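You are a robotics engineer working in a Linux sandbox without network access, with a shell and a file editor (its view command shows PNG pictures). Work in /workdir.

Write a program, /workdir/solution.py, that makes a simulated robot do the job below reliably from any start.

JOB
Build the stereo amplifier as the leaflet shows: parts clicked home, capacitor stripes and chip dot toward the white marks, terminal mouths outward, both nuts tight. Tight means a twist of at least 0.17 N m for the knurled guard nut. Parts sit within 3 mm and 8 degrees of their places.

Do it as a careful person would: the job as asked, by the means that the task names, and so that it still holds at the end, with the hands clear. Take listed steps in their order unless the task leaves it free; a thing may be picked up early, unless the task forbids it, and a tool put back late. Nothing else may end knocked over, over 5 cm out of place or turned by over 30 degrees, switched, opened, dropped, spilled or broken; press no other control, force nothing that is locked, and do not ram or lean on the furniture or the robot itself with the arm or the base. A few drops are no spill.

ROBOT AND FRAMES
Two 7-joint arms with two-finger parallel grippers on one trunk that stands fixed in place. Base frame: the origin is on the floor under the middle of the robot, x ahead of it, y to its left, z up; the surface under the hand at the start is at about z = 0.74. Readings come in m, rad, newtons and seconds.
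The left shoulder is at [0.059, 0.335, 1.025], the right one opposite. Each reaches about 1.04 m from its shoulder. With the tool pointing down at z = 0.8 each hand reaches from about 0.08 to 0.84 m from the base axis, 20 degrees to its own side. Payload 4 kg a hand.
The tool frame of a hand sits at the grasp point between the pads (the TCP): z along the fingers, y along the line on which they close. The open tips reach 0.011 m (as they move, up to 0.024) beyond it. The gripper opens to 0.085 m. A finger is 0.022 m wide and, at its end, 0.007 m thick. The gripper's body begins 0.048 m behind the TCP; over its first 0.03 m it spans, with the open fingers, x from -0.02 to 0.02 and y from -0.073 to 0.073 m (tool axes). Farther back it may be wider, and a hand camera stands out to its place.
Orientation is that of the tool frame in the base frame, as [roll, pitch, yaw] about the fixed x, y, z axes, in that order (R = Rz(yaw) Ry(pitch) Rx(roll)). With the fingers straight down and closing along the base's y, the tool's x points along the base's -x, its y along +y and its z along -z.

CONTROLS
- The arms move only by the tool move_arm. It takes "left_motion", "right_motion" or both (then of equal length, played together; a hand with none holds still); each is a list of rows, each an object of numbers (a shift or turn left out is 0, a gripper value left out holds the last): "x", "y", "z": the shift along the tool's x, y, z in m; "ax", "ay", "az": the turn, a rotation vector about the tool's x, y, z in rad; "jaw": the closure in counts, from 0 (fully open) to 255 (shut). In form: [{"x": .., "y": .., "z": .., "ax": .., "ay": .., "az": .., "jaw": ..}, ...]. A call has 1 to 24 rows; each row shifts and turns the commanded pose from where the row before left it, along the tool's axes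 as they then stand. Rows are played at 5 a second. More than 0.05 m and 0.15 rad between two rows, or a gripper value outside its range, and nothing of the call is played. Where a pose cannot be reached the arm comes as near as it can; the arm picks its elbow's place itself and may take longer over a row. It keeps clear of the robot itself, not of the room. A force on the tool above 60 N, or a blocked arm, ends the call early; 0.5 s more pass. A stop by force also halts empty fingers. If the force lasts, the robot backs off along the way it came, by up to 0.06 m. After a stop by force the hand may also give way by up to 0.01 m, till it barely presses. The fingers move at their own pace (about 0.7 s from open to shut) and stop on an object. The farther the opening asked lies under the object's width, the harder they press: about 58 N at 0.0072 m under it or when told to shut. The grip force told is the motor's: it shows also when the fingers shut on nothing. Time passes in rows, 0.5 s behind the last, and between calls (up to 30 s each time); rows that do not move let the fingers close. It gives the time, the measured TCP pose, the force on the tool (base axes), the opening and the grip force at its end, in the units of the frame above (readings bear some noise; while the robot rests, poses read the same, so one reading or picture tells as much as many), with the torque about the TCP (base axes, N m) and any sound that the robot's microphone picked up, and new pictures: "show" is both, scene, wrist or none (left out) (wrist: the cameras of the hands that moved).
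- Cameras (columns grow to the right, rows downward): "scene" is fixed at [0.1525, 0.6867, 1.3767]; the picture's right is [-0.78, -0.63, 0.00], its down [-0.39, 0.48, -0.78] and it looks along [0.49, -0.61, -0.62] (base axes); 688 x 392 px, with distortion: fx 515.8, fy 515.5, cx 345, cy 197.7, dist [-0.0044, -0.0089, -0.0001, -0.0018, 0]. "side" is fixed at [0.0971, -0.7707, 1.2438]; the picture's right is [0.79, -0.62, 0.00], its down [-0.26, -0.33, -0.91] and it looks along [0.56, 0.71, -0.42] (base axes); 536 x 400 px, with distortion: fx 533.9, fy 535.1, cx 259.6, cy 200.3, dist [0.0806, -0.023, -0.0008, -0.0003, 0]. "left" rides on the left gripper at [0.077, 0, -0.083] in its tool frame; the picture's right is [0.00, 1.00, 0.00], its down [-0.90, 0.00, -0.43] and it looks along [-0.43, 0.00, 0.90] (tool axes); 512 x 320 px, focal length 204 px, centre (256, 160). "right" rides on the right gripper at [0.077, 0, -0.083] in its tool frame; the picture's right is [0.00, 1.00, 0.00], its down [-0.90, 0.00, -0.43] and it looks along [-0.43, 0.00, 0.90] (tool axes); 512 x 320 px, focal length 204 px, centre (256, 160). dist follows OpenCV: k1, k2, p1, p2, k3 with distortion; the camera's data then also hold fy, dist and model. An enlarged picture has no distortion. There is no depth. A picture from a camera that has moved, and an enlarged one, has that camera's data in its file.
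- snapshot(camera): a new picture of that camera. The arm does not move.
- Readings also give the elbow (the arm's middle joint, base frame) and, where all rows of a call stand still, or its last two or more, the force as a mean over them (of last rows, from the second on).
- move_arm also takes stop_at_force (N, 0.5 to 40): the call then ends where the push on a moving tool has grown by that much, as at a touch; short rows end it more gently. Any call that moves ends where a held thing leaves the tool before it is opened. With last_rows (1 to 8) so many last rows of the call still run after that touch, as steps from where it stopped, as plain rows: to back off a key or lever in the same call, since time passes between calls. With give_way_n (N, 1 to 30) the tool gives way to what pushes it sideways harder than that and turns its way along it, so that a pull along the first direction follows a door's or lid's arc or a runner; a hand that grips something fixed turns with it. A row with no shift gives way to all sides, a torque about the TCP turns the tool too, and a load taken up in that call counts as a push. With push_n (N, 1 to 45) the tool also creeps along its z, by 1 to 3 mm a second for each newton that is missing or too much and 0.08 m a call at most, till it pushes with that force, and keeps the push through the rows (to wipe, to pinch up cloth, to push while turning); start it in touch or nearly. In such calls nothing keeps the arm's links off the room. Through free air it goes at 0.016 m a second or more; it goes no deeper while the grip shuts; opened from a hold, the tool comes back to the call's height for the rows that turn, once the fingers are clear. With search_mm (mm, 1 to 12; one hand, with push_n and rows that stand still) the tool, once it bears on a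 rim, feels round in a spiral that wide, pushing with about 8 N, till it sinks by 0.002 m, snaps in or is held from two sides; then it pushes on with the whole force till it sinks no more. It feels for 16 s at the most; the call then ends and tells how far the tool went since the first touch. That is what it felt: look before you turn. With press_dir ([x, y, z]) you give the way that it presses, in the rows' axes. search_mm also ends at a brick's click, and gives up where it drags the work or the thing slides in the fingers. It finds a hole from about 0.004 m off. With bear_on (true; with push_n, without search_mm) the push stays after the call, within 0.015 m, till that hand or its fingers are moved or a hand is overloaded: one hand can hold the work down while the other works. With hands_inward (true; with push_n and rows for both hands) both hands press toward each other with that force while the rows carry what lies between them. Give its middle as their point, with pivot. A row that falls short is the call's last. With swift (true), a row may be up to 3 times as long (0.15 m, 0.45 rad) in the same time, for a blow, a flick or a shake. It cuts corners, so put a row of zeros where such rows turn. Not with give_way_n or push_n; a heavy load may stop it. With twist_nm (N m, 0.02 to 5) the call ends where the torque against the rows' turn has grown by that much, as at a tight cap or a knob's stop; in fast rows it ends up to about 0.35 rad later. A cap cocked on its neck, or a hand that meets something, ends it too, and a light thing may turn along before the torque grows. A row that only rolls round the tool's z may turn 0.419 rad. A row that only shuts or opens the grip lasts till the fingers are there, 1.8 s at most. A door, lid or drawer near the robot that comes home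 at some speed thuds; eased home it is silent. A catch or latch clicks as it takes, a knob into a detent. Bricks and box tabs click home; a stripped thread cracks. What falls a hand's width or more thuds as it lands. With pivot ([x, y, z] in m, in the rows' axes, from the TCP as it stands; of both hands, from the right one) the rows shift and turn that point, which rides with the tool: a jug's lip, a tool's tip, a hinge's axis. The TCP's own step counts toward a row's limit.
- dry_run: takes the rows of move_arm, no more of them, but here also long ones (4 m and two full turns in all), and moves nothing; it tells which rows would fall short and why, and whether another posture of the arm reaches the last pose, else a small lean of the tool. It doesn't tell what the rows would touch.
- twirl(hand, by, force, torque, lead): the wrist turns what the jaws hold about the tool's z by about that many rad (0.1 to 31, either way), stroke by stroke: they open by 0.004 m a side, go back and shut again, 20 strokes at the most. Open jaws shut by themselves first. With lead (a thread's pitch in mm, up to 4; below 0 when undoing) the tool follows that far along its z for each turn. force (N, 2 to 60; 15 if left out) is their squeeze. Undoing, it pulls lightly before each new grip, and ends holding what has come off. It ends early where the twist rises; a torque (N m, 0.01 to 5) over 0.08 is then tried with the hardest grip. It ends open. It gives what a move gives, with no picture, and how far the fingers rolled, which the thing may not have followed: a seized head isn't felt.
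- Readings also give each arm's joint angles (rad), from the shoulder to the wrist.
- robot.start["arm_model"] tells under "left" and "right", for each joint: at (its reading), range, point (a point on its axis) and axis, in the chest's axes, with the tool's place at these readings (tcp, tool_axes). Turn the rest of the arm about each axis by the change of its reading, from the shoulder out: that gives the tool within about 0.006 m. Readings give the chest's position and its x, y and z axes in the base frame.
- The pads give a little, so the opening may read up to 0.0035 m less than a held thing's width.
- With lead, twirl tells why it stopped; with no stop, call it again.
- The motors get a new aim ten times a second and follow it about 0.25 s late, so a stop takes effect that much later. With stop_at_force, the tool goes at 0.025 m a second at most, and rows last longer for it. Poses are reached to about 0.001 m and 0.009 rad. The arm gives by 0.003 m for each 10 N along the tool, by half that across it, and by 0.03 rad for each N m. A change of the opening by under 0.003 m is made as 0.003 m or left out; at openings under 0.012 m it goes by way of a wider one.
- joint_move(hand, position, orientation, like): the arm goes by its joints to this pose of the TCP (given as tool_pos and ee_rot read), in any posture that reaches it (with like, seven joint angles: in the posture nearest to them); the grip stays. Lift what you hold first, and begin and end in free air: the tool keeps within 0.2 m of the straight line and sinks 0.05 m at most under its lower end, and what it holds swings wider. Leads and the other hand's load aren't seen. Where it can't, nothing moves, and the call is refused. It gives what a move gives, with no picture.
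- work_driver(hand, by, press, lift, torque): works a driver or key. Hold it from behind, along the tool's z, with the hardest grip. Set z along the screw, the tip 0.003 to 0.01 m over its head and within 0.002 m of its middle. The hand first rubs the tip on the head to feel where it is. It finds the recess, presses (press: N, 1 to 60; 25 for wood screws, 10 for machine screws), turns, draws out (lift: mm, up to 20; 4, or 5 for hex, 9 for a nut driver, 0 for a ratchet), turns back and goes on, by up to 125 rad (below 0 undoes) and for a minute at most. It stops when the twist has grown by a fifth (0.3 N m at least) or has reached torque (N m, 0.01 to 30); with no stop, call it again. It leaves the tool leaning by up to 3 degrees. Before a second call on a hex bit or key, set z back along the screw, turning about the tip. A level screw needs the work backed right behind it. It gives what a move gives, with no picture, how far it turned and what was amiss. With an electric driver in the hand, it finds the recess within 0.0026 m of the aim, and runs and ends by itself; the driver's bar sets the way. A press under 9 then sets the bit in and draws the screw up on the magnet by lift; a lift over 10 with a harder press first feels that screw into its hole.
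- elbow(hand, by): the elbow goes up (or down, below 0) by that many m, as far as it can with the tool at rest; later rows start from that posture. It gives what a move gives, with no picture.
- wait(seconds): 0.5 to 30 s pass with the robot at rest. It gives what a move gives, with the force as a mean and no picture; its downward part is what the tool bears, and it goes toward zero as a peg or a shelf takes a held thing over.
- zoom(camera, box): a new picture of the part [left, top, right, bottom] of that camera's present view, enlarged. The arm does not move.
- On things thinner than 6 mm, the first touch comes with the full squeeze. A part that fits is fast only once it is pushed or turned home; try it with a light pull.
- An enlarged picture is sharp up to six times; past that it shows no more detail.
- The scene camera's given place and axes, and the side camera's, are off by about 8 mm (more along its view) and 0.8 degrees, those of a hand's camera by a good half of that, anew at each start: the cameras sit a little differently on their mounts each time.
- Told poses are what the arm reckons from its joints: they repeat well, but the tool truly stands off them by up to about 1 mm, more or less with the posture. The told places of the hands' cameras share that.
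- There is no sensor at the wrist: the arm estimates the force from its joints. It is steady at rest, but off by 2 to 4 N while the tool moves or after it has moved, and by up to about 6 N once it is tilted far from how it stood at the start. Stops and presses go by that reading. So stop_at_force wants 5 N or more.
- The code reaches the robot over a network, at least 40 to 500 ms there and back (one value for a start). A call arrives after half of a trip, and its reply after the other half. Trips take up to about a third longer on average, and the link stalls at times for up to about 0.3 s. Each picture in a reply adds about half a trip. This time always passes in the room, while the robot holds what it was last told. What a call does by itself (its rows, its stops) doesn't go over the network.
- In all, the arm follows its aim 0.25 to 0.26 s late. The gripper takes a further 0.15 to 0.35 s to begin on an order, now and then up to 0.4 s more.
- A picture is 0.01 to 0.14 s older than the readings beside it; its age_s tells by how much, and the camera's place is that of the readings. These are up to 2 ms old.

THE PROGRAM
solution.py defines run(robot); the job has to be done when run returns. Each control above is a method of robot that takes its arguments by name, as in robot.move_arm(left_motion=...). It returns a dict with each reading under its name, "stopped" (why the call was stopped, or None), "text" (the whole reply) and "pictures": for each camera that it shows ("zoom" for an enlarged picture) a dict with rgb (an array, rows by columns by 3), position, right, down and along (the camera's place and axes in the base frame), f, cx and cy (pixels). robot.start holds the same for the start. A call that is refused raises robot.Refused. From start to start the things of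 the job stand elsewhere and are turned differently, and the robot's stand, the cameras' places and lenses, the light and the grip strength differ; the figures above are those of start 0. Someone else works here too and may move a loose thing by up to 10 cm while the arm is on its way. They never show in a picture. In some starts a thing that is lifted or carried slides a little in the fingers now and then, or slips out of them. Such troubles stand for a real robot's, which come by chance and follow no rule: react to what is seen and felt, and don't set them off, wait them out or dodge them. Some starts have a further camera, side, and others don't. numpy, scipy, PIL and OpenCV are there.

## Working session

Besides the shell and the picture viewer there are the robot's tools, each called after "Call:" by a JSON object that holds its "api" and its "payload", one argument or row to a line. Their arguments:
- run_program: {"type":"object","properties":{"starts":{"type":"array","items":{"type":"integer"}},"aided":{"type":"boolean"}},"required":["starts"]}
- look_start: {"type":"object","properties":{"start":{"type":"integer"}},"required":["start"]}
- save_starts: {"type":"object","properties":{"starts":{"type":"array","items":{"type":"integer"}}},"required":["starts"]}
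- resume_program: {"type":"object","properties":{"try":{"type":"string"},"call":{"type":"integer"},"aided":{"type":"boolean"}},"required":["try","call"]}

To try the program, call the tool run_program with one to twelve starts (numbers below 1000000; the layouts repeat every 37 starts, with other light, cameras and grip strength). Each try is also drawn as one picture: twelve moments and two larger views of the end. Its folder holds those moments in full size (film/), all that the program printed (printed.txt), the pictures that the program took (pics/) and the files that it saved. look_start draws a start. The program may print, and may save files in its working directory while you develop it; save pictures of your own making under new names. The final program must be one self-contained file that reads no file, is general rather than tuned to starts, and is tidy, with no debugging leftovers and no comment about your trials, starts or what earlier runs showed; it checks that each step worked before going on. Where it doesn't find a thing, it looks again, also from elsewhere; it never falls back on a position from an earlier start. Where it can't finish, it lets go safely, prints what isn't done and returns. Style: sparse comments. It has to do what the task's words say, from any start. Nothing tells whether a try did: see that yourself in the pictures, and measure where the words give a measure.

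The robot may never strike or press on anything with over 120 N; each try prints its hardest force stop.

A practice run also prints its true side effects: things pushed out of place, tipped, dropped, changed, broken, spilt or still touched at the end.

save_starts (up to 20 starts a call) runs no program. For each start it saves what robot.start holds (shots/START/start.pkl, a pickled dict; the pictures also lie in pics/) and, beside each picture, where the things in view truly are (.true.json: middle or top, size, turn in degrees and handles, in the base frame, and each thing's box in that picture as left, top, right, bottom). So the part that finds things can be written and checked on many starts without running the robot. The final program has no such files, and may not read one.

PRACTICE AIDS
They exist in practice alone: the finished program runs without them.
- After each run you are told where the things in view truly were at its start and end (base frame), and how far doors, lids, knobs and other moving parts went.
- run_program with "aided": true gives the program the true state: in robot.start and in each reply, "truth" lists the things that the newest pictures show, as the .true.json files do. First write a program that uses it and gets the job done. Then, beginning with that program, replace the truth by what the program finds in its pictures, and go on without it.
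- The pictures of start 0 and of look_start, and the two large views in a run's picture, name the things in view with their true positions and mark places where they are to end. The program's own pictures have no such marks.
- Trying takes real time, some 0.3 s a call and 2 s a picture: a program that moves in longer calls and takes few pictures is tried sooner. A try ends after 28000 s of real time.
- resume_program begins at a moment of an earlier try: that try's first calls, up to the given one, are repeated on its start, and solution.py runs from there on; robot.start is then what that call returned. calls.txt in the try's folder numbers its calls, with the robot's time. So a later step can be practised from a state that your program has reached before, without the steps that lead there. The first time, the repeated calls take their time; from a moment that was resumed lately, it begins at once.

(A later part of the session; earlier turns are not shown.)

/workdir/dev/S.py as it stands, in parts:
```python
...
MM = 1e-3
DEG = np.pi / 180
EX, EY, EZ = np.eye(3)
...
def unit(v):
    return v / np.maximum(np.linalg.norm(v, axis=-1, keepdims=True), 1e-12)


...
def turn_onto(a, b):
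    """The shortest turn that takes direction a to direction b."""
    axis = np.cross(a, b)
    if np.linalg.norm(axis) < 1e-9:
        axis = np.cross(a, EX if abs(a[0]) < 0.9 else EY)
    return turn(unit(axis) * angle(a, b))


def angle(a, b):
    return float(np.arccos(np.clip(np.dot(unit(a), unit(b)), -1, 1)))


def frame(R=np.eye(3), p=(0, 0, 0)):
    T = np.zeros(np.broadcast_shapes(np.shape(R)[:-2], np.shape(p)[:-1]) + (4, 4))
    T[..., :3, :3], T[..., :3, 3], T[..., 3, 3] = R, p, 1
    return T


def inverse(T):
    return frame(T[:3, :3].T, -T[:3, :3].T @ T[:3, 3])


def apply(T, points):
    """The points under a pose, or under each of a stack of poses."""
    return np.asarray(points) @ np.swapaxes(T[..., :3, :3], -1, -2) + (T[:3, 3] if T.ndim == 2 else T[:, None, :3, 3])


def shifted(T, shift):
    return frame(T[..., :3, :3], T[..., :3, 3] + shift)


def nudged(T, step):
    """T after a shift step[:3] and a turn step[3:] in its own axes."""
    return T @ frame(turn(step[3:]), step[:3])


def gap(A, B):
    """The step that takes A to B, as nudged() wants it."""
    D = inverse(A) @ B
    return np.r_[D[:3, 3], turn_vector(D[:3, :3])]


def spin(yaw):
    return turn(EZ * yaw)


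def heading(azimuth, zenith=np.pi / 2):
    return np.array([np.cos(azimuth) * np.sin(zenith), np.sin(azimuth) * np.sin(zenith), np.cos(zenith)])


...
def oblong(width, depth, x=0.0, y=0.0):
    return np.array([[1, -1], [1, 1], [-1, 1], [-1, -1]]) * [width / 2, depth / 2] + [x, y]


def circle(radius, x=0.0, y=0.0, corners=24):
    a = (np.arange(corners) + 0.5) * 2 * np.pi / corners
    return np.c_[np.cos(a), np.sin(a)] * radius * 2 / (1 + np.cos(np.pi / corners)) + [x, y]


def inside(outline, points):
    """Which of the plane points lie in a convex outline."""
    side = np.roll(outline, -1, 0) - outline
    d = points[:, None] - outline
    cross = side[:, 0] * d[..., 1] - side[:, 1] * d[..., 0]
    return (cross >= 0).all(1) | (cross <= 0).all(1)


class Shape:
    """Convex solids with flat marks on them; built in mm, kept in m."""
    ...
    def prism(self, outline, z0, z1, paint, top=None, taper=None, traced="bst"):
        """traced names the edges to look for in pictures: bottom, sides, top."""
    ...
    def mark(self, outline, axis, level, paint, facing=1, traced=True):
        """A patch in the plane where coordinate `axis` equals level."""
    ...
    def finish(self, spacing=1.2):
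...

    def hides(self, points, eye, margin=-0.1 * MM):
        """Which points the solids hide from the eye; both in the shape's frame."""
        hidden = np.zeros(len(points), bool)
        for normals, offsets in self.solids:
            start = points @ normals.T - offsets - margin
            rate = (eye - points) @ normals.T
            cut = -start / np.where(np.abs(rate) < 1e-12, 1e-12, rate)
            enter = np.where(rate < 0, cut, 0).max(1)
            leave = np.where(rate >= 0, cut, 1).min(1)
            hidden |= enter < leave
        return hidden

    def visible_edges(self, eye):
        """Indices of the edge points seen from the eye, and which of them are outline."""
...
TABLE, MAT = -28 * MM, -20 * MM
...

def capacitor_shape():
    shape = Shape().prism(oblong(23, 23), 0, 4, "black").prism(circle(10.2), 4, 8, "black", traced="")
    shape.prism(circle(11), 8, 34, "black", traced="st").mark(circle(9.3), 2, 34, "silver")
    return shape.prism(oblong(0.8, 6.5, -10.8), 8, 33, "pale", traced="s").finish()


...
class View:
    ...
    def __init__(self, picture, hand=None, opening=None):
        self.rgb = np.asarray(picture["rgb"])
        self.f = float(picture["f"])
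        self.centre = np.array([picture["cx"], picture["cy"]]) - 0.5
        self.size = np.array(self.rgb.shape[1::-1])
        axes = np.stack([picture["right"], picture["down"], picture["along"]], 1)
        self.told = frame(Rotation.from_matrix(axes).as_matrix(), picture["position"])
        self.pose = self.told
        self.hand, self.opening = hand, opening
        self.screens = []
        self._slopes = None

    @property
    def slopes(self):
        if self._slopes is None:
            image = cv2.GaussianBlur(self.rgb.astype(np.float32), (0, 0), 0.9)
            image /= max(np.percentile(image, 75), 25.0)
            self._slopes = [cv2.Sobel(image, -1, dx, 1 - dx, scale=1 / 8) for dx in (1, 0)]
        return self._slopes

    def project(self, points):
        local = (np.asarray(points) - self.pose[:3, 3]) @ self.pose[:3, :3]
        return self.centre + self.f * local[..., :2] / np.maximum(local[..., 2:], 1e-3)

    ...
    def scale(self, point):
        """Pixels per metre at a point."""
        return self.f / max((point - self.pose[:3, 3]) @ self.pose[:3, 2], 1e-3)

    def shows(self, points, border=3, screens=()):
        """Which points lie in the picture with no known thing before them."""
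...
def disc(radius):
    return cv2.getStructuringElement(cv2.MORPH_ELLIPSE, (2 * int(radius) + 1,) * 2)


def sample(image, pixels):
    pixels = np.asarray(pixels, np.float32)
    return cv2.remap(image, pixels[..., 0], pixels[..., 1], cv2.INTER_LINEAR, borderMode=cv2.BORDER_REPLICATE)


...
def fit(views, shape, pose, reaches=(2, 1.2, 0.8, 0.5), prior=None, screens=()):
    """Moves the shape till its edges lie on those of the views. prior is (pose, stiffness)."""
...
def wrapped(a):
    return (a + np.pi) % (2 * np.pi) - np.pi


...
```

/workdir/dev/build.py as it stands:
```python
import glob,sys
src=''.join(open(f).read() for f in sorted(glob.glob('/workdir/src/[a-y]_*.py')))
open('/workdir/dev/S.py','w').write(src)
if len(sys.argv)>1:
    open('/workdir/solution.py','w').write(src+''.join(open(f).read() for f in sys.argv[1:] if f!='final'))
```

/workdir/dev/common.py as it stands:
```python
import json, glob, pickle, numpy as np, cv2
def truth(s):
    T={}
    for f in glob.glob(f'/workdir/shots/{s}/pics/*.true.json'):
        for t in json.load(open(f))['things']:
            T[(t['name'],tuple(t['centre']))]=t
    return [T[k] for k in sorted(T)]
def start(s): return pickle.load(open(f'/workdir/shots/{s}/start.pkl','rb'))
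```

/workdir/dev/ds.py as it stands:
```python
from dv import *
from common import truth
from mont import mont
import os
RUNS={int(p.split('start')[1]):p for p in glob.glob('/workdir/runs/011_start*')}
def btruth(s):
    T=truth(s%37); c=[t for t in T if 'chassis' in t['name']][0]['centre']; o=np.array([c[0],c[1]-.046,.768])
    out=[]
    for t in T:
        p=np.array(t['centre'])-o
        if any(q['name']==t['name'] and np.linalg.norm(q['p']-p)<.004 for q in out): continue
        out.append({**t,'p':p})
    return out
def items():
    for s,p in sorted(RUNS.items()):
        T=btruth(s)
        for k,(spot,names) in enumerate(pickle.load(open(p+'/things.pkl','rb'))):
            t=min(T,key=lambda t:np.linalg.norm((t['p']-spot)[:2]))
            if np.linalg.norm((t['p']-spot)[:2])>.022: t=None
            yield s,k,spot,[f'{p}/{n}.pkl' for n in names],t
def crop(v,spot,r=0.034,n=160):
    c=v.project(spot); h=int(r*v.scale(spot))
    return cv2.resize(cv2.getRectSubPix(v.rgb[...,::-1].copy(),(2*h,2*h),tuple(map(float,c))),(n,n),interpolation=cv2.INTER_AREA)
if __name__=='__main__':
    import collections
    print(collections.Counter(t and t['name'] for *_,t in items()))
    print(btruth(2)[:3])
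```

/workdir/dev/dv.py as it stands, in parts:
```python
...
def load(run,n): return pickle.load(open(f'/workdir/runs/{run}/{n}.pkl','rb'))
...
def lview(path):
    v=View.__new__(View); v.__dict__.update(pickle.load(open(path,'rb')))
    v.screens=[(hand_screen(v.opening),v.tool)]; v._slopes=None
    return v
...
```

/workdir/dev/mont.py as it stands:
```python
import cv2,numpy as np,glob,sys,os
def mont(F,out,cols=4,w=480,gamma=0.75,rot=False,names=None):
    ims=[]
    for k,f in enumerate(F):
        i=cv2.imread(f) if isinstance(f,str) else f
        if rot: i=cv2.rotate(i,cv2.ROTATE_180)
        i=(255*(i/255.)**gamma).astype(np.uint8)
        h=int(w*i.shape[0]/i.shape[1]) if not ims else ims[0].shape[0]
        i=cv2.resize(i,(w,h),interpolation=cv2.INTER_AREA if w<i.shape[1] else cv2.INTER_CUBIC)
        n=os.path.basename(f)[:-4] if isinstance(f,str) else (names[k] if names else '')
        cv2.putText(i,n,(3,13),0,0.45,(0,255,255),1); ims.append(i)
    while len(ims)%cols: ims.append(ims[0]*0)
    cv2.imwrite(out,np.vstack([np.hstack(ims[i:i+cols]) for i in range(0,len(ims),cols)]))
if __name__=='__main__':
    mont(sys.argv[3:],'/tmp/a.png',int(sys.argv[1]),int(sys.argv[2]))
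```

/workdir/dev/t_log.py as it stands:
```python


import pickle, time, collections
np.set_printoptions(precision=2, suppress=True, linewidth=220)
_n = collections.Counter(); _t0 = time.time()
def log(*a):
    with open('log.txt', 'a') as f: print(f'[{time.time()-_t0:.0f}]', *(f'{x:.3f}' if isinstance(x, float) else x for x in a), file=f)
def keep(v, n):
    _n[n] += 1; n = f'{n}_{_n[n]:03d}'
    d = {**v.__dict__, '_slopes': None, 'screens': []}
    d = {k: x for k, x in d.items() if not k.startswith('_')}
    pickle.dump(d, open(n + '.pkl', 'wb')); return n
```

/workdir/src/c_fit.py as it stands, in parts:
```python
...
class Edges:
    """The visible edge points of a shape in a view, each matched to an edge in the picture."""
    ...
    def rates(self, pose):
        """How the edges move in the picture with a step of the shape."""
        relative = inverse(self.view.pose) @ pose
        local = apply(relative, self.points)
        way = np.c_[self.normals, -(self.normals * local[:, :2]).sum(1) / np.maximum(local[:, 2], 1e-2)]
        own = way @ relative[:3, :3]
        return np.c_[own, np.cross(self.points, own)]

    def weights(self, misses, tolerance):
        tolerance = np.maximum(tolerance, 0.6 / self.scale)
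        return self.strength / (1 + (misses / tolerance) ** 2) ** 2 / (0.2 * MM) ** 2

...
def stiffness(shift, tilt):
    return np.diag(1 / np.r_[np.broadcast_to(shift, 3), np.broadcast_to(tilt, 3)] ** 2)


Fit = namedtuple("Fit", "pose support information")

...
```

View /tmp/a.png

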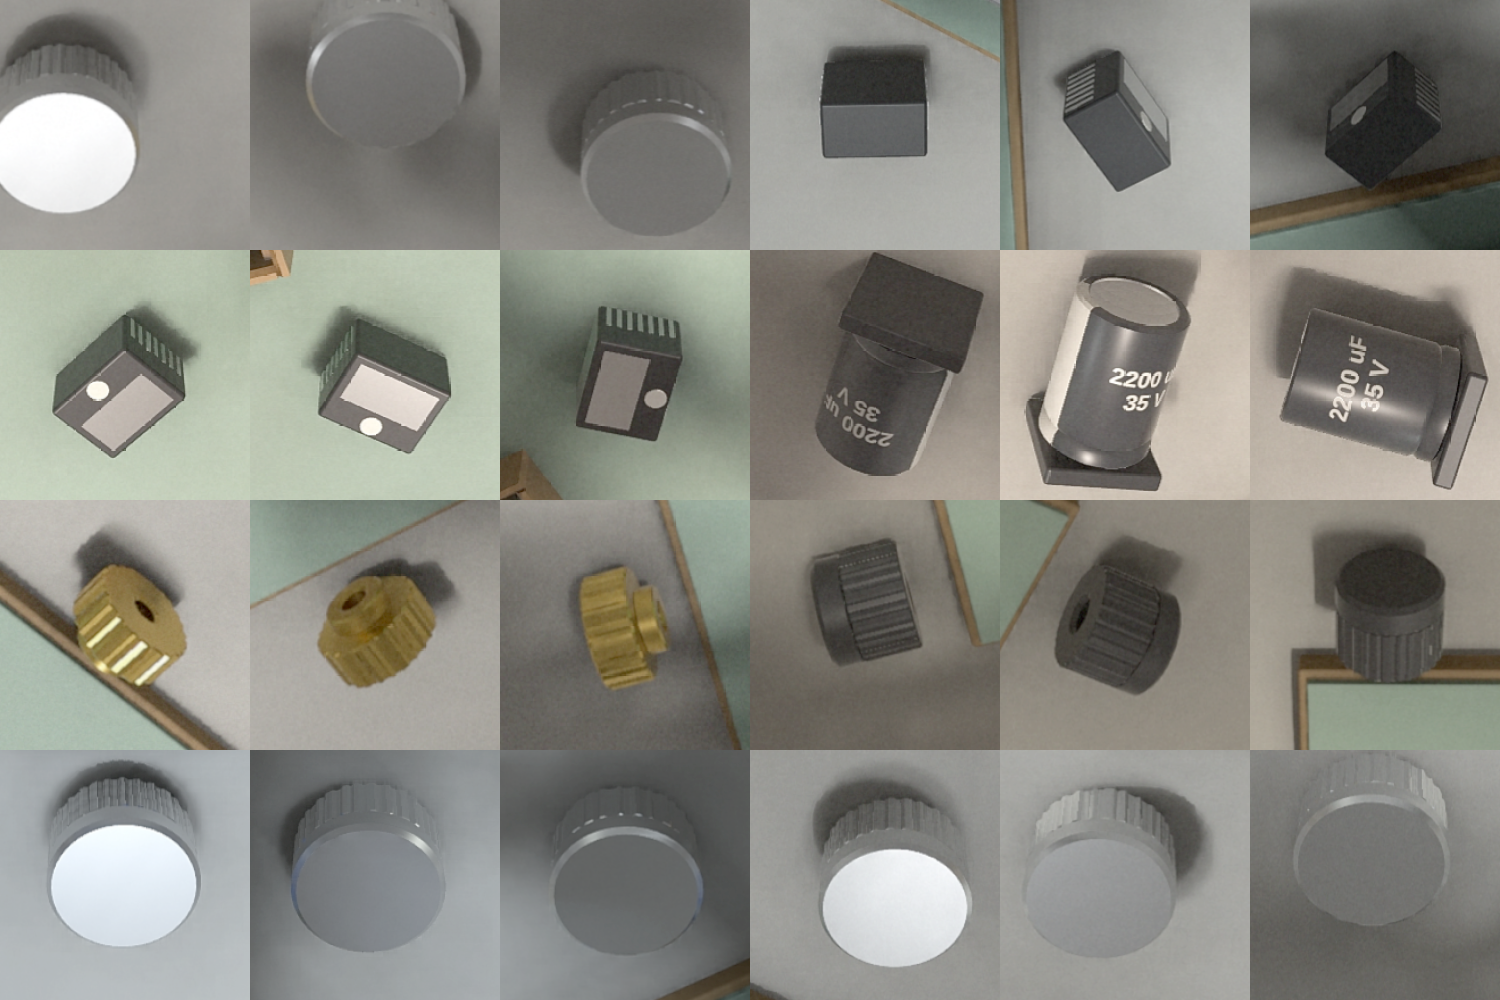

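```bash
cd /workdir; python3 - <<'EOF'
import re
s=open('src/b_shapes.py').read()
s=s[:s.index('\n\ndef capacitor_shape')]
open('src/b_shapes.py','w').write(s)
a=open('src/a_geometry.py').read()
a=a.replace('''    def hides(self, points, eye''','''    @functools.cached_property
    def skin(self):
        """Points all over the surface, away from its edges, with their normals and paints."""
        rows = []
        for corners, normal, paint in self.faces:
            axes = np.array([unit(corners[1] - corners[0]), np.cross(normal, unit(corners[1] - corners[0]))])
            flat = (corners - corners.mean(0)) @ axes.T
            counts = np.maximum((np.ptp(flat, axis=0) - 2.6 * MM) // (3 * MM), 0)
            grid = np.stack(np.meshgrid(*(np.arange(-n, n + 1) * 1.5 * MM for n in counts)), -1).reshape(-1, 2)
            points = corners.mean(0) + grid[inside(flat * (1 - 1.3 * MM / np.abs(flat).max(0)).clip(0.1), grid)] @ axes
            paints = np.full(len(points), paint, object)
            for outline, axis, level, facing, mark_paint in self.marks:
                if facing @ normal > 0.6:
                    on, middle = np.abs(points[:, axis] - level) < 3 * MM, outline.mean(0)
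                    for grow, new in ((1.2 * MM, None), (-0.6 * MM, mark_paint)):
                        rim = middle + (outline - middle) * (1 + grow / np.abs(outline - middle).max(0))
                        paints[on & inside(rim, np.delete(points, axis, 1))] = new
            rows += [(point, normal, paint) for point, paint in zip(points, paints) if paint]
        return tuple(np.array(column) for column in zip(*rows))

    def hides(self, points, eye''')
open('src/a_geometry.py','w').write(a)
EOF
cat > dev/parts.py <<'EOF'
from S import *
def capacitor_shape(p):
    shape = Shape().prism(oblong(p['w'], p['w']), p['z0'], p['hb'], "plain").prism(circle(10.2), p['hb'], 8, None, traced="")
    shape.prism(circle(p['r']), 8, p['h'], "glossy", None, traced="st").mark(circle(p['rt']), 2, p['ht'], "glossy")
    shape.mark(oblong(p['ws'], p['s1']-p['s0'], 0, (p['s0']+p['s1'])/2), 0, -p['xs'], "glossy", -1)
    return shape.mark(oblong(12, 8, 0, 22), 1, -10.5, "rough", -1, traced=False).finish()
def chip_shape(p):
    shape = Shape().prism(oblong(p['w'], p['d']), p['z0'], p['h'], "plain")
    for side in (1,-1): shape.mark(oblong(14, 7, 0, 4.5), 1, side*10, "rough", side, traced=False)
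    return shape.mark(oblong(p['pw'], p['pd'], p['px']), 2, p['hm'], "glossy").mark(circle(p['r'], p['dx'], 0, 12), 2, p['hm'], "glossy").finish()
def terminal_shape(p):
    shape = Shape().prism(oblong(p['w'], p['d']), p['z0'], p['h'], "plain")
    for x in (-1, 1):
        shape.mark(oblong(p['mw'], p['mh'], x*p['x'], p['mz']), 1, -p['my'], "glossy", -1).mark(circle(p['r'], x*p['x'], p['sy'], 12), 2, p['hm'], None)
    return shape.finish()
def fuse_shape(p):
    shape = Shape().prism(oblong(p['w'], p['d']), p['z0'], p['h'], "plain", "glossy")
    for y in (-1, 1):
        shape.prism(oblong(p['t'], p['bw'], 0, y*p['by']), 0, p['z0'], None, traced="bs")
    return shape.finish()
def sink_shape(p):
    shape = Shape().prism(oblong(p['w'], p['d']), 0, p['hb'], "glossy")
    for k in range(8):
        shape.prism(oblong(p['fw'], p['t'], 0, (k - 3.5) * p['pitch']), p['hb'], p['h'], "glossy", traced="st")
    for y in (-1, 1):
        shape.mark(circle(p['r'], 0, y*p['y'], 12), 2, p['hb'], None)
    return shape.finish(2)
def box(p):
    shape = Shape().prism(oblong(p['w'], p['d']), p['z0'], p['h'], "plain", "glossy")
    return shape.mark(oblong(p['lw'],p['ld']), 2, p['h'], "rough", traced=False).finish()
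def sleeve_shape(p):
    return Shape().prism(circle(p['r']), 0, p['h'], "plain").mark(circle(p['b'], corners=12), 2, 0, None, -1).mark(circle(p['b'], corners=12), 2, p['h'], None).finish()
def nut_shape(p):
    s=Shape().prism(circle(p['rh']), 0, p['hh'], "glossy", traced="bs").prism(circle(p['r']), p['hh'], p['h'], "glossy")
    return s.mark(circle(p['b'], corners=12), 2, 0, None, -1).mark(circle(p['b'], corners=12), 2, p['h'], None).finish()
def knob_shape(p):
    s=Shape().prism(circle(p['r']), p['z0'], p['hk'], "glossy", traced="bs").prism(circle(p['r2']), p['hk'], p['h'], "glossy", traced="st")
    return s.mark(circle(p['rt']), 2, p['ht'], "plain").mark(circle(p['b'], corners=12), 2, p['z0'], None, -1).finish()
P={
'relay':(box,dict(w=15.5,d=19,z0=0,h=15.5,lw=9,ld=15),'w d h'),
'choke':(box,dict(w=17,d=17,z0=0,h=14,lw=6,ld=6),'w d h'),
'chip':(chip_shape,dict(w=16,d=20,z0=0,h=12,pw=9,pd=16.5,px=2,r=2.1,dx=-5,hm=12.1),'w d h pw pd px r dx hm'),
'terminal':(terminal_shape,dict(w=20.4,d=14.6,z0=0,h=18,mw=6.3,mh=6.3,x=5,mz=7,my=7.3,r=2.8,sy=0,hm=18.1),'w d h mw mh x mz my r sy hm'),
'fuse':(fuse_shape,dict(w=5,d=19,z0=7,h=19,t=.8,bw=5.2,by=4.6),'w d z0 h bw by'),
'capacitor':(capacitor_shape,dict(w=23,z0=0,hb=3.5,r=11,h=33.5,rt=9.3,ht=34,ws=8,s0=7,s1=33,xs=10.3),'w hb r h rt ht ws s0 s1 xs'),
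'heat sink':(sink_shape,dict(w=28,d=54,hb=4,fw=29,t=1.4,pitch=4.4,h=22,r=2.1,y=22),'w d hb fw t pitch h r y'),
'sleeve':(sleeve_shape,dict(r=6.5,h=42,b=2.8),'r h b'),
'nut':(nut_shape,dict(rh=6.2,hh=4,r=10.8,h=13,b=2.8),'rh hh r h b'),
'volume knob':(knob_shape,dict(r=14.8,z0=0,hk=13,r2=14.8,h=17,rt=13.7,ht=18,b=3),'r r2 h rt ht'),
'tone knob':(knob_shape,dict(r=10.5,z0=0,hk=12,r2=10.3,h=16.2,rt=9.6,ht=17,b=3),'r r2 h rt ht')}
FOLDS={'relay':2,'choke':4,'chip':1,'terminal':1,'fuse':2,'capacitor':1,'heat sink':2,'sleeve':0,'nut':0,'volume knob':0,'tone knob':0}
NAME={'sleeve':'sleeve','sink':'heat sink','chip':'chip','relay':'relay','fuse':'fuse','capacitor':'capacitor','choke':'choke','block':'terminal','knob':'tone knob','nut':'nut'}
EOF
cat > src/g_recognise.py <<'EOF'


# ---------------------------------------------------------------- telling the parts and their poses

def directions(count):
    k = np.arange(count) + 0.5
    return heading(k * np.pi * (1 + 5 ** 0.5), np.arccos(1 - 2 * k / count)).T


SIGHTS = directions(300)


@functools.lru_cache(None)
def sketch(shape, sight):
    """A few of the edge points seen from one of the SIGHTS, about the middle, each with a point next to it."""
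    index, _ = shape.visible_edges(shape.middle + 0.2 * SIGHTS[sight])
    index = index[np.linspace(0, len(index) - 1, 64).astype(int)]
    return np.stack([shape.edge[index], shape.edge[index] + shape.tangent[index] * MM]) - shape.middle


class Scan:
    """A view's edges by direction at a pixel a millimetre, to slide shapes over."""
    REACH, RIM = 26, 42

    def __init__(self, view, spot, offsets):
        self.view, self.spot, self.scale = view, spot, view.scale(spot) * MM
        self.origin = view.project(spot)
        strength, direction = view.ridges
        steps = np.arange(-self.REACH - self.RIM, self.REACH + self.RIM + 1) * self.scale
        pixels = self.origin + np.stack(np.meshgrid(steps, steps), -1)
        maps = []
        for k in range(8):
            along = strength * np.maximum(np.cos(2 * direction - k * np.pi / 4), 0) ** 2
            along = cv2.GaussianBlur(cv2.dilate(along, disc(0.9 * self.scale)), (0, 0), 0.5 * self.scale)
            along = sample(np.pad(along[1:-1, 1:-1], 1), pixels)
            maps.append(np.rint(170 * (along - 0.45 * cv2.blur(along, (9, 9))) + 80).astype(np.uint8))
        self.windows = np.lib.stride_tricks.sliding_window_view(np.array(maps), (2 * self.REACH + 1,) * 2, (1, 2))
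        cells = np.rint((view.project(spot + offsets) - self.origin) / self.scale).clip(-self.REACH, self.REACH) + self.REACH
        self.cells = (cells @ [1, 2 * self.REACH + 1]).astype(int)

    def likeness(self, shape, R):
        """How well the shape, so turned, matches with its middle at each of the offsets."""
        sight = int((SIGHTS @ (R.T @ (self.view.pose[:3, 3] - self.spot))).argmax())
        here, beside = (self.view.project(self.spot + sketch(shape, sight) @ R.T) - self.origin) / self.scale
        way = np.rint(np.arctan2(*(beside - here).T[::-1]) * 8 / np.pi + 4).astype(int) % 8
        x, y = (np.rint(here).clip(-self.RIM, self.RIM).astype(int) + self.RIM).T
        return (self.windows[way, y, x].sum(0, dtype=np.uint16).ravel()[self.cells] / len(x) - 80) / 170


def sweep(views, spot, kind, turns, count, reach=0.02):
    """The likeliest few poses of a kind near the spot."""
    steps = np.arange(-reach, reach + 1e-6, MM)
    ground = np.stack(np.meshgrid(steps, steps, [0, 0.004, 0.008] if turns is kind.tilts else [0, 0.008]), -1).reshape(-1, 3)
    scans, found = {}, []
    for R in turns:
        level = round((TABLE - ((kind.shape.hull - kind.shape.middle) @ R[2]).min()) / MM) * MM
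        if level not in scans:
            scans[level] = [Scan(view, np.r_[spot[:2], level], ground) for view in views]
        likeness = np.mean([scan.likeness(kind.shape, R) for scan in scans[level]], 0)
        middle = np.r_[spot[:2], level] + ground[likeness.argmax()]
        found.append((likeness.max(), frame(R, middle - R @ kind.shape.middle)))
    poses = []
    for likeness, pose in sorted(found, key=lambda f: -f[0])[:40 * count]:
        if len(poses) < count and not any(kind.alike(pose, other, 3 * MM, 25 * DEG) for _, other in poses):
            poses.append((likeness, pose))
    return poses
EOF
python3 - <<'EOF'
a=open('/workdir/src/c_fit.py').read()
a=a.replace('''        self._slopes = None

    @property
    def slopes(self):
        if self._slopes is None:
            image = cv2.GaussianBlur(self.rgb.astype(np.float32), (0, 0), 0.9)
            image /= max(np.percentile(image, 75), 25.0)
            self._slopes = [cv2.Sobel(image, -1, dx, 1 - dx, scale=1 / 8) for dx in (1, 0)]
        return self._slopes
''','''
    @functools.cached_property
    def slopes(self):
        image = cv2.GaussianBlur(self.rgb.astype(np.float32), (0, 0), 0.9)
        image /= max(np.percentile(image, 75), 25.0)
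        return [cv2.Sobel(image, -1, dx, 1 - dx, scale=1 / 8) for dx in (1, 0)]

    @functools.cached_property
    def ridges(self):
        """The strength of the picture's edges along their crests, and the direction across them."""
        gx, gy = self.slopes
        xx, yy, xy = (gx * gx).sum(2), (gy * gy).sum(2), (gx * gy).sum(2)
        direction, size = 0.5 * np.arctan2(2 * xy, xx - yy), np.hypot(2 * xy, xx - yy)
        pixels = np.stack(np.meshgrid(*map(np.arange, self.size)), -1)
        step = np.stack([np.cos(direction), np.sin(direction)], -1)
        crest = size >= np.maximum(sample(size, pixels + step), sample(size, pixels - step))
        return crest * size / (size + 0.018 ** 2), direction
''')
open('/workdir/src/c_fit.py','w').write(a)
d=open('/workdir/dev/dv.py').read().replace("; v._slopes=None","")
open('/workdir/dev/dv.py','w').write(d)
d=open('/workdir/dev/t_log.py').read().replace("""    d = {**v.__dict__, '_slopes': None, 'screens': []}
    d = {k: x for k, x in d.items() if not k.startswith('_')}""","""    d = {k: x for k, x in v.__dict__.items() if k in ('rgb','f','centre','size','told','pose','hand','opening','tool')}""")
open('/workdir/dev/t_log.py','w').write(d)
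EOF
cat > dev/kindtmp.py <<'EOF'
from parts import *
class Kind:
    def __init__(self,name,shape,folds):
        self.name,self.shape,self.folds=name,shape,folds
        self.rests=self.turns(np.vstack([np.eye(3),-np.eye(3)]),2.2*MM/shape.radius); self.tilts=None
    def turns(self,ups,step):
        kept=[]
        for up in ups:
            twins=[spin(k*2*np.pi/(self.folds or 72))@up for k in range(self.folds or 72)]
            if not kept or (np.array(twins)@np.array(kept).T).max()<np.cos(step*.7): kept.append(up)
        out=[]
        for up in kept:
            span=2*np.pi if abs(up[2])<.999 else 2*np.pi/self.folds if self.folds else 1e-3
            out+=[spin(y)@turn_onto(up,EZ) for y in np.linspace(0,span,int(span/step)+1,endpoint=False)]
        return out
    def alike(self,A,B,shift,tilt):
        if np.linalg.norm(apply(A,self.shape.middle)-apply(B,self.shape.middle))>shift: return False
        D=A[:3,:3].T@B[:3,:3]; yaw=np.arctan2(D[1,0]-D[0,1],D[0,0]+D[1,1])
        return D[2,2]>np.cos(tilt) and (not self.folds or abs(wrapped(yaw*self.folds))<tilt*self.folds)
K={n:Kind(n,m(p),FOLDS[n]) for n,(m,p,_) in P.items()}
EOF
cd dev; python3 build.py; cat > q.py <<'EOF'
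from ds import *
from kindtmp import *
import time
print({n:len(k.rests) for n,k in K.items()})
out=[]
VOL={(2,20),(4,18),(5,12),(6,2),(9,21),(10,4),(14,17),(21,16),(25,24),(26,7),(27,20),(34,19)}
t0=time.time()
for s,k,spot,F,t in items():
    n=NAME[t['name'].split()[-1]] if t else 'volume knob' if (s,k) in VOL else None
    if not n: continue
    vs=[lview(f) for f in F]; kind=K[n]
    c=sweep(vs,spot,kind,kind.rests,5)
    fits=[(fit(vs,kind.shape,p,(2.5,1.5,.8,.5)),l) for l,p in c]
    f,l=max(fits,key=lambda f:f[0].support)
    out.append((s,k,n,f.pose,f.support))
    mid=apply(f.pose,kind.shape.middle)
    err=np.linalg.norm(mid-t['p'])*1e3 if t else 0; tilt=angle(f.pose[:3,2],EZ)/DEG
    if err>2 or (t and abs(tilt-t['tilt'])>3) or f.support<.5: print(s,k,n,'sup %.2f like %.2f/%.2f err %.1f tilt %.0f'%(f.support,l,c[0][0],err,tilt),t and t['tilt'],flush=True)
print(time.time()-t0,len(out))
pickle.dump(out,open('/tmp/poses0.pkl','wb'))
EOF
python3 q.py
```

```text
{'relay': 126, 'choke': 60, 'chip': 246, 'terminal': 270, 'fuse': 120, 'capacitor': 402, 'heat sink': 280, 'sleeve': 65, 'nut': 39, 'volume knob': 51, 'tone knob': 40}
2 4 relay sup 0.58 like 0.52/0.52 err 2.0 tilt 90 0
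2 6 choke sup 0.50 like 0.44/0.44 err 2.5 tilt 89 90
2 8 capacitor sup 0.59 like 0.57/0.58 err 2.7 tilt 91 91
2 9 capacitor sup 0.58 like 0.47/0.47 err 2.5 tilt 91 91
2 11 fuse sup 0.53 like 0.34/0.35 err 1.7 tilt 113 116
2 14 sleeve sup 0.69 like 0.51/0.51 err 0.6 tilt 180 0
2 17 sleeve sup 0.46 like 0.52/0.53 err 1.9 tilt 179 0
2 19 terminal sup 0.45 like 0.50/0.52 err 1.5 tilt 89 90
2 20 volume knob sup 0.47 like 0.52/0.52 err 0.0 tilt 1 None
2 26 tone knob sup 0.43 like 0.51/0.51 err 0.7 tilt 5 0
4 0 choke sup 0.60 like 0.44/0.47 err 3.4 tilt 178 0
4 1 choke sup 0.56 like 0.40/0.42 err 3.5 tilt 178 0
4 2 capacitor sup 0.65 like 0.47/0.51 err 4.1 tilt 92 91
4 3 capacitor sup 0.62 like 0.46/0.46 err 4.6 tilt 91 91
4 7 fuse sup 0.47 like 0.44/0.44 err 4.5 tilt 90 90
4 8 chip sup 0.50 like 0.47/0.47 err 3.6 tilt 175 0
4 9 relay sup 0.59 like 0.49/0.49 err 3.2 tilt 92 0
4 15 nut sup 0.48 like 0.45/0.45 err 0.8 tilt 90 90
4 19 terminal sup 0.39 like 0.30/0.31 err 2.6 tilt 85 78
4 21 sleeve sup 0.40 like 0.53/0.53 err 1.5 tilt 180 0
5 2 capacitor sup 0.52 like 0.42/0.42 err 2.4 tilt 86 76
5 3 choke sup 0.69 like 0.56/0.56 err 0.9 tilt 179 0
5 4 relay sup 0.65 like 0.60/0.61 err 0.9 tilt 179 0
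5 9 sleeve sup 0.85 like 0.59/0.60 err 0.5 tilt 180 0
5 13 sleeve sup 0.55 like 0.60/0.60 err 0.7 tilt 180 0
6 4 terminal sup 0.49 like 0.51/0.51 err 2.4 tilt 87 90
6 5 nut sup 0.35 like 0.38/0.41 err 3.9 tilt 96 53
6 7 sleeve sup 0.59 like 0.50/0.52 err 1.4 tilt 179 0
6 10 sleeve sup 0.59 like 0.55/0.55 err 0.6 tilt 179 0
6 13 fuse sup 0.58 like 0.48/0.48 err 1.8 tilt 93 90
6 16 choke sup 0.62 like 0.53/0.53 err 0.4 tilt 178 0
6 22 relay sup 0.71 like 0.56/0.56 err 1.2 tilt 91 0
9 5 heat sink sup 0.45 like 0.48/0.48 err 3.2 tilt 4 9
9 9 capacitor sup 0.60 like 0.44/0.45 err 0.9 tilt 82 79
9 10 capacitor sup 0.53 like 0.39/0.40 err 0.7 tilt 82 79
9 11 choke sup 0.55 like 0.48/0.48 err 1.8 tilt 178 0
10 15 choke sup 0.58 like 0.56/0.56 err 0.9 tilt 179 0
10 16 relay sup 0.75 like 0.59/0.59 err 0.8 tilt 89 0
14 1 relay sup 0.65 like 0.57/0.57 err 1.3 tilt 90 0
14 5 choke sup 0.58 like 0.58/0.58 err 1.6 tilt 179 0
14 14 terminal sup 0.52 like 0.46/0.47 err 2.3 tilt 92 90
14 18 nut sup 0.62 like 0.53/0.53 err 2.8 tilt 89 90
14 19 sleeve sup 0.73 like 0.52/0.52 err 2.6 tilt 0 0
14 21 tone knob sup 0.67 like 0.46/0.47 err 2.4 tilt 1 0
21 2 relay sup 0.36 like 0.37/0.38 err 3.3 tilt 92 29
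21 3 chip sup 0.69 like 0.55/0.58 err 1.6 tilt 178 0
21 14 terminal sup 0.55 like 0.52/0.52 err 1.8 tilt 177 180
21 15 sleeve sup 0.84 like 0.58/0.58 err 1.6 tilt 180 0
25 7 capacitor sup 0.39 like 0.37/0.38 err 2.7 tilt 83 73
25 17 sleeve sup 0.59 like 0.58/0.58 err 2.7 tilt 179 0
25 18 nut sup 0.62 like 0.56/0.56 err 2.2 tilt 178 180
25 26 sleeve sup 0.63 like 0.61/0.63 err 1.8 tilt 180 0
26 4 heat sink sup 0.45 like 0.44/0.44 err 3.6 tilt 2 10
26 9 tone knob sup 0.58 like 0.50/0.50 err 1.0 tilt 4 0
26 15 sleeve sup 0.43 like 0.49/0.49 err 0.7 tilt 1 0
26 16 terminal sup 0.52 like 0.55/0.55 err 1.0 tilt 176 180
26 17 terminal sup 0.50 like 0.55/0.55 err 0.9 tilt 91 90
26 18 terminal sup 0.47 like 0.52/0.53 err 0.6 tilt 88 90
26 20 capacitor sup 0.30 like 0.30/0.30 err 4.2 tilt 97 113
26 23 chip sup 0.62 like 0.51/0.53 err 2.1 tilt 1 0
27 1 choke sup 0.71 like 0.53/0.54 err 0.4 tilt 178 0
27 9 relay sup 0.76 like 0.52/0.54 err 0.4 tilt 89 0
27 12 sleeve sup 0.77 like 0.50/0.51 err 0.4 tilt 180 0
27 15 tone knob sup 0.35 like 0.36/0.36 err 0.6 tilt 98 30
27 16 terminal sup 0.52 like 0.56/0.56 err 1.0 tilt 178 0
34 1 choke sup 0.59 like 0.55/0.56 err 3.5 tilt 178 0
34 2 choke sup 0.56 like 0.58/0.58 err 2.7 tilt 2 0
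34 3 capacitor sup 0.70 like 0.58/0.59 err 3.0 tilt 91 91
34 6 chip sup 0.59 like 0.51/0.53 err 2.9 tilt 3 0
34 7 fuse sup 0.59 like 0.53/0.53 err 3.1 tilt 89 90
34 9 heat sink sup 0.62 like 0.54/0.54 err 3.9 tilt 1 0
34 11 capacitor sup 0.61 like 0.57/0.57 err 4.0 tilt 92 91
34 13 relay sup 0.53 like 0.52/0.55 err 2.6 tilt 178 0
61.484822273254395 183
```

```bash
cd /workdir; python3 - <<'EOF'
a=open('src/c_fit.py').read()
a=a[:a.index('Fit = namedtuple')]+'''Fit = namedtuple("Fit", "pose support matches")


def fit(views, shape, pose, reaches=(2, 1.2, 0.8, 0.5), prior=None, screens=(), slack=1e-6):
    """Moves the shape till its edges lie on those of the views.

    prior is (pose, stiffness); slack is about how far each camera may stand off its told place.
    """
    offsets = np.zeros((len(views), 3))
    for reach in reaches:
        matches = [Edges(view, shape, shifted(pose, offset), reach * MM, screens) for view, offset in zip(views, offsets)]
        for tolerance in (0.8, 0.5, 0.35):
            H, g = np.eye(6 + offsets.size) / slack ** 2, np.r_[np.zeros(6), -offsets.ravel() / slack ** 2]
            H[:6, :6] = stiffness(2 * MM, 0.15)
            if prior is not None:
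                H[:6, :6] += prior[1]
                g[:6] += prior[1] @ gap(pose, prior[0])
            for k, (edges, offset) in enumerate(zip(matches, offsets)):
                J, misses = edges.rates(shifted(pose, offset)), edges.misses(shifted(pose, offset))
                J, own = np.c_[J, J[:, :3] @ pose[:3, :3].T], np.r_[:6, 6 + 3 * k:9 + 3 * k]
                w = edges.weights(misses, reach * MM * tolerance)
                H[np.ix_(own, own)] += J.T @ (J * w[:, None])
                g[own] += J.T @ (w * misses)
            step = np.linalg.solve(H, g)
            pose, offsets = nudged(pose, step[:6]), offsets + step[6:].reshape(-1, 3)
    matches = [(edges, shifted(pose, offset)) for edges, offset in zip(matches, offsets)]
    support = np.concatenate([edges.support(seen) for edges, seen in matches])
    return Fit(pose, float(support.sum() / max(len(support), 20)), matches)
'''
open('src/c_fit.py','w').write(a)
EOF
cd dev; python3 build.py; cat > q.py <<'EOF'
from ds import *
from kindtmp import *
np.set_printoptions(precision=2,suppress=True,linewidth=200)
I={(s,k):(spot,F,t) for s,k,spot,F,t in items()}
rows=[]
for s,k,n,pose,sup in pickle.load(open('/tmp/poses0.pkl','rb')):
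    spot,F,t=I[s,k]
    if t and t['tilt'] not in (0,90,91,180): continue
    vs=[lview(f) for f in F]
    f=fit(vs,K[n].shape,pose,(1.5,1,.7,.5),slack=.2*MM)
    offs=np.array([T[:3,3]-f.pose[:3,3] for e,T in f.matches])
    cam=np.array([v.pose[:3,:3].T@o for v,o in zip(vs,offs)])
    low=apply(f.pose,K[n].shape.hull)[:,2].min()*1e3; low-= -20 if low>-24 else -28
    tl=angle(f.pose[:3,2],EZ)/DEG; tl=abs((tl+45)%90-45)
    for v,c in zip(vs,cam): rows.append((s,v.hand=='left',sup,f.support,low,tl,*(c*1e3),*((apply(f.pose,K[n].shape.middle)-t['p'])*1e3 if t else (np.nan,)*3),spot[1]))
R=np.array(rows)
for s in sorted(set(R[:,0])):
    for h in (1,0):
        r=R[(R[:,0]==s)&(R[:,1]==h)]
        print(int(s),'RL'[h],len(r),'sup',r[:,2:4].mean(0),'low,tilt',r[:,4:6].mean(0),'off mean',r[:,6:9].mean(0),'sd',r[:,6:9].std(0),'err',np.nanmean(r[:,9:12],0),np.nanstd(r[:,9:12],0))
EOF
python3 q.py
```

```text
2 L 30 sup [0.59 0.69] low,tilt [0.78 0.6 ] off mean [0.31 0.19 0.09] sd [0.17 0.15 0.1 ] err [-0.73 -0.42  1.11] [0.56 0.35 0.5 ]
2 R 18 sup [0.47 0.68] low,tilt [-1.    1.17] off mean [-0.59  0.12  0.06] sd [0.2  0.19 0.06] err [-0.78 -0.32 -0.15] [0.45 0.4  0.46]
4 L 21 sup [0.57 0.61] low,tilt [1.64 2.06] off mean [0.11 0.14 0.07] sd [0.18 0.12 0.09] err [-2.63  0.83  1.97] [0.59 0.99 1.11]
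4 R 21 sup [0.53 0.74] low,tilt [-1.31  0.22] off mean [-0.47  0.12  0.05] sd [0.24 0.19 0.11] err [ 0.05  0.46 -0.83] [0.41 0.36 0.34]
5 L 27 sup [0.7  0.72] low,tilt [-0.09  1.03] off mean [-0.    0.13  0.06] sd [0.13 0.14 0.05] err [-0.21 -0.35  0.09] [0.4  0.25 0.33]
5 R 15 sup [0.54 0.72] low,tilt [-0.64  0.64] off mean [-0.49  0.11  0.06] sd [0.14 0.19 0.09] err [ 0.4  -0.27 -0.02] [0.21 0.22 0.27]
6 L 19 sup [0.7  0.76] low,tilt [-0.69  0.76] off mean [-0.12  0.19  0.12] sd [0.25 0.16 0.12] err [ 0.57  0.07 -0.58] [0.57 0.34 0.57]
6 R 23 sup [0.56 0.72] low,tilt [0.16 0.74] off mean [0.38 0.09 0.06] sd [0.24 0.17 0.1 ] err [-0.26 -0.13  0.7 ] [0.98 0.64 0.17]
9 L 17 sup [0.59 0.7 ] low,tilt [0.28 1.08] off mean [0.35 0.17 0.08] sd [0.2  0.15 0.06] err [0.53 0.02 0.66] [0.48 0.42 0.36]
9 R 19 sup [0.64 0.68] low,tilt [0.04 1.14] off mean [-0.13  0.1   0.05] sd [0.12 0.13 0.07] err [-0.62 -0.42  0.73] [0.41 0.35 0.3 ]
10 L 22 sup [0.72 0.77] low,tilt [-0.63  0.63] off mean [0.07 0.15 0.08] sd [0.13 0.16 0.1 ] err [ 0.12 -0.14 -0.5 ] [0.23 0.24 0.37]
10 R 23 sup [0.63 0.72] low,tilt [0.18 0.97] off mean [0.24 0.15 0.06] sd [0.15 0.2  0.11] err [-0.23 -0.14  0.8 ] [0.2  0.29 0.36]
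14 L 27 sup [0.66 0.75] low,tilt [-1.13  0.8 ] off mean [0.2  0.08 0.05] sd [0.17 0.21 0.1 ] err [ 1.28 -0.07 -0.98] [0.39 0.62 0.36]
14 R 21 sup [0.59 0.65] low,tilt [1.32 1.34] off mean [0.06 0.08 0.03] sd [0.15 0.15 0.05] err [-1.04 -0.3   2.01] [0.52 0.55 0.16]
21 L 16 sup [0.68 0.72] low,tilt [0.54 1.56] off mean [0.16 0.16 0.08] sd [0.13 0.12 0.08] err [ 0.63 -0.04  1.02] [0.31 0.33 0.2 ]
21 R 26 sup [0.69 0.73] low,tilt [-1.3   1.28] off mean [-0.    0.01  0.02] sd [0.14 0.27 0.09] err [-0.22 -0.27 -0.8 ] [0.43 0.49 0.66]
25 L 23 sup [0.66 0.73] low,tilt [-0.43  1.11] off mean [-0.17  0.11  0.07] sd [0.15 0.14 0.06] err [ 0.53 -0.26 -0.27] [0.25 0.24 0.44]
25 R 19 sup [0.59 0.74] low,tilt [-0.46  0.58] off mean [0.35 0.08 0.03] sd [0.12 0.13 0.06] err [ 0.62 -1.12  0.01] [0.64 0.47 0.32]
26 L 22 sup [0.6 0.7] low,tilt [0.32 1.26] off mean [-0.29  0.15  0.07] sd [0.11 0.21 0.07] err [-0.98  0.05  0.69] [0.82 0.3  0.26]
26 R 17 sup [0.5  0.66] low,tilt [-0.34  1.32] off mean [0.36 0.05 0.02] sd [0.24 0.17 0.06] err [ 0.12 -0.73  0.17] [0.49 0.5  0.49]
27 L 32 sup [0.72 0.76] low,tilt [-0.41  0.9 ] off mean [0.08 0.12 0.06] sd [0.14 0.12 0.07] err [ 0.08  0.08 -0.16] [0.18 0.27 0.41]
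27 R 7 sup [0.54 0.59] low,tilt [-0.39  1.68] off mean [0.2  0.09 0.04] sd [0.18 0.2  0.08] err [-0.04 -0.47  0.99] [0.1  0.14 0.12]
34 L 24 sup [0.6  0.73] low,tilt [0.58 1.13] off mean [-0.35  0.18  0.08] sd [0.12 0.14 0.11] err [-2.61  0.38  0.73] [0.53 0.83 0.31]
34 R 21 sup [0.56 0.73] low,tilt [-0.81  0.9 ] off mean [0.43 0.1  0.06] sd [0.15 0.2  0.09] err [ 0.17 -0.45 -0.12] [0.37 0.44 0.47]
```

```bash
cd /workdir; cat >> src/g_recognise.py <<'EOF'


def merit(kind, seen):
    """How much speaks for a fit: edges where the part has them, none where it is plain, and its colour."""
    points, normals, paints = kind.shape.skin
    total, tints = 0.0, [np.zeros((0, 2))]
    for edges, pose in seen.matches:
        view = edges.view
        eye = apply(inverse(pose), view.pose[:3, 3])
        shown = (unit(eye - points) * normals).sum(1) > 0.25
        shown[shown] = ~kind.shape.hides(points[shown], eye) & view.shows(apply(pose, points[shown]))
        total += (edges.support(pose) - 0.42).sum()
        if shown.any():
            pixels = view.project(apply(pose, points[shown]))[None]
            reach = view.scale(pose[:3, 3]) * MM
            near, around = (sample(cv2.dilate(view.ridges[0], disc(r * reach)), pixels)[0] for r in (0.3, 0.9))
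            total += ((paints[shown] == "plain") * np.minimum(0.35 - near, 0.03) * 2).sum()
            total += ((paints[shown] == "rough") * (around - 0.45) * 2).sum()
            colours = np.log(sample(view.rgb, pixels)[0] + 6.0)
            tints.append(colours[:, ::2] - colours[:, 1:2])
            if hasattr(kind,'stats'):
                for p in ('plain','rough'):
                    m=paints[shown]==p
                    if m.any(): kind.stats.append((p,near[m].mean(),around[m].mean()))
    return total, np.median(np.vstack(tints), 0)
EOF
cd dev; python3 build.py; sed -i 's/return D\[2,2\]>np.cos(tilt)/return (abs(D[2,2]) if self.name=="sleeve" else D[2,2])>np.cos(tilt)/' kindtmp.py; cat > q.py <<'EOF'
from ds import *
from kindtmp import *
import time
np.set_printoptions(precision=2,suppress=True,linewidth=200)
out=[]
VOL={(2,20),(4,18),(5,12),(6,2),(9,21),(10,4),(14,17),(21,16),(25,24),(26,7),(27,20),(34,19)}
t0=time.time(); st={n:[] for n in K}; tint={n:[] for n in K}; mar={n:[] for n in K}
for s,k,spot,F,t in items():
    n=NAME[t['name'].split()[-1]] if t else 'volume knob' if (s,k) in VOL else None
    if not n or (t and t['tilt'] not in (0,90,91,180)): continue
    vs=[lview(f) for f in F]; kind=K[n]
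    c=sweep(vs,spot,kind,kind.rests,14)
    fits=sorted([(merit(kind,f),f) for f in [fit(vs,kind.shape,p,(2.5,1.5,.8,.5),slack=.3*MM) for l,p in c]],key=lambda f:-f[0][0])
    (m,c),f=fits[0]; rival=max([g[0][0] for g in fits if not kind.alike(g[1].pose,f.pose,3*MM,20*DEG)]+[0])
    kind.stats=st[n]; merit(kind,f); del kind.stats; tint[n].append(c); mar[n].append((m,m-rival,f.support))
    tilt=angle(f.pose[:3,2],EZ)/DEG
    if n=='sleeve': tilt=min(tilt,180-tilt)
    if (abs(tilt-(t['tilt'] if t else 0))>4) or f.support<.5 or m-rival<10: print(s,k,n,'sup %.2f merit %.0f/%.0f tilt %.0f'%(f.support,m,rival,tilt),t and t['tilt'],flush=True)
    else: out.append((s,k,n,f.pose,f.support))
for n in K:
    print(n,'tint',np.mean(tint[n],0),np.std(tint[n],0),'merit,margin,sup min',np.min(mar[n],0),'med',np.median(mar[n],0),[(p,np.percentile([x[1+(p=='rough')] for x in st[n] if x[0]==p],[10,50,90])) for p in ('plain','rough') if any(x[0]==p for x in st[n])])
print(time.time()-t0,len(out))
pickle.dump(out,open('/tmp/poses0.pkl','wb'))
EOF
python3 q.py
```

```text
2 17 sleeve sup 0.83 merit -1/0 tilt 0 0
4 7 fuse sup 0.52 merit 7/0 tilt 88 90
4 14 sleeve sup 0.90 merit 7/0 tilt 0 0
4 15 nut sup 0.55 merit 45/37 tilt 89 90
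5 12 volume knob sup 0.56 merit 59/0 tilt 179 None
5 13 sleeve sup 0.83 merit -61/0 tilt 0 0
5 16 tone knob sup 0.70 merit 90/65 tilt 180 0
6 2 volume knob sup 0.61 merit 79/42 tilt 179 None
6 7 sleeve sup 0.87 merit -18/0 tilt 0 0
6 10 sleeve sup 0.91 merit -39/0 tilt 0 0
10 7 terminal sup 0.60 merit 58/49 tilt 92 90
14 14 terminal sup 0.50 merit -100/0 tilt 92 90
14 15 terminal sup 0.60 merit -21/0 tilt 88 90
14 17 volume knob sup 0.50 merit 33/0 tilt 178 None
14 19 sleeve sup 0.76 merit -94/0 tilt 0 0
14 20 sleeve sup 0.70 merit -169/0 tilt 0 0
14 21 tone knob sup 0.69 merit 87/78 tilt 180 0
21 8 terminal sup 0.65 merit -31/0 tilt 88 90
21 10 sleeve sup 0.88 merit -28/0 tilt 0 0
21 11 tone knob sup 0.72 merit 94/83 tilt 180 0
21 14 terminal sup 0.59 merit -46/0 tilt 177 180
21 15 sleeve sup 0.87 merit -48/0 tilt 0 0
21 16 volume knob sup 0.72 merit 87/79 tilt 1 None
25 6 capacitor sup 0.73 merit 223/218 tilt 91 91
25 22 terminal sup 0.62 merit 68/67 tilt 90 90
26 14 sleeve sup 0.76 merit -101/0 tilt 0 0
26 15 sleeve sup 0.81 merit -68/0 tilt 0 0
26 16 terminal sup 0.53 merit -34/0 tilt 3 180
26 18 terminal sup 0.60 merit -10/0 tilt 91 90
27 11 terminal sup 0.61 merit -13/0 tilt 90 90
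27 12 sleeve sup 0.85 merit -79/0 tilt 0 0
27 16 terminal sup 0.55 merit -21/0 tilt 178 0
34 17 sleeve sup 0.86 merit -36/0 tilt 0 0
34 19 volume knob sup 0.64 merit 91/81 tilt 179 None
34 22 sleeve sup 0.82 merit -86/0 tilt 90 90
relay tint [-0.51  0.28] [0.08 0.04] merit,margin,sup min [143.72  52.79   0.64] med [213.93 151.99   0.75] [('plain', array([0.09, 0.22, 0.34])), ('rough', array([0.82, 0.89, 0.94]))]
choke tint [-0.02 -0.04] [0.04 0.04] merit,margin,sup min [86.74 23.7   0.6 ] med [125.76  90.35   0.72] [('plain', array([0.11, 0.23, 0.39])), ('rough', array([0.92, 0.99, 1.  ]))]
chip tint [-0.01 -0.07] [0.04 0.05] merit,margin,sup min [156.39  42.42   0.65] med [204.62  92.71   0.73] [('plain', array([0.09, 0.21, 0.38])), ('rough', array([0.98, 0.99, 1.  ]))]
terminal tint [-0.63 -0.51] [0.07 0.04] merit,margin,sup min [-100.43 -100.43    0.5 ] med [18.99 13.62  0.62] [('plain', array([0.14, 0.3 , 0.45]))]
fuse tint [ 1.26 -0.1 ] [0.05 0.05] merit,margin,sup min [7.24 7.24 0.52] med [99.52 71.54  0.73] [('plain', array([0.08, 0.25, 0.46]))]
capacitor tint [ 0.   -0.07] [0.04 0.04] merit,margin,sup min [171.45   4.9    0.69] med [226.21  43.66   0.74] [('plain', array([0.12, 0.32, 0.43])), ('rough', array([0.89, 0.94, 0.99]))]
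heat sink tint [ 0.47 -0.96] [0.05 0.07] merit,margin,sup min [331.   254.38   0.63] med [569.74 510.51   0.8 ] []
sleeve tint [-0.   -0.11] [0.03 0.03] merit,margin,sup min [-169.03 -169.03    0.7 ] med [-23.17 -23.17   0.86] [('plain', array([0.22, 0.38, 0.49]))]
nut tint [ 0.21 -0.84] [0.05 0.06] merit,margin,sup min [44.69  7.95  0.55] med [78.07 76.77  0.7 ] []
volume knob tint [ 0.01 -0.04] [0.03 0.03] merit,margin,sup min [32.88  8.7   0.5 ] med [138.22  74.19   0.67] [('plain', array([0.1 , 0.16, 0.3 ]))]
tone knob tint [ 0.   -0.03] [0.04 0.04] merit,margin,sup min [86.95  9.    0.69] med [125.17  33.87   0.72] [('plain', array([0.07, 0.19, 0.31]))]
106.6350965499878 135
```

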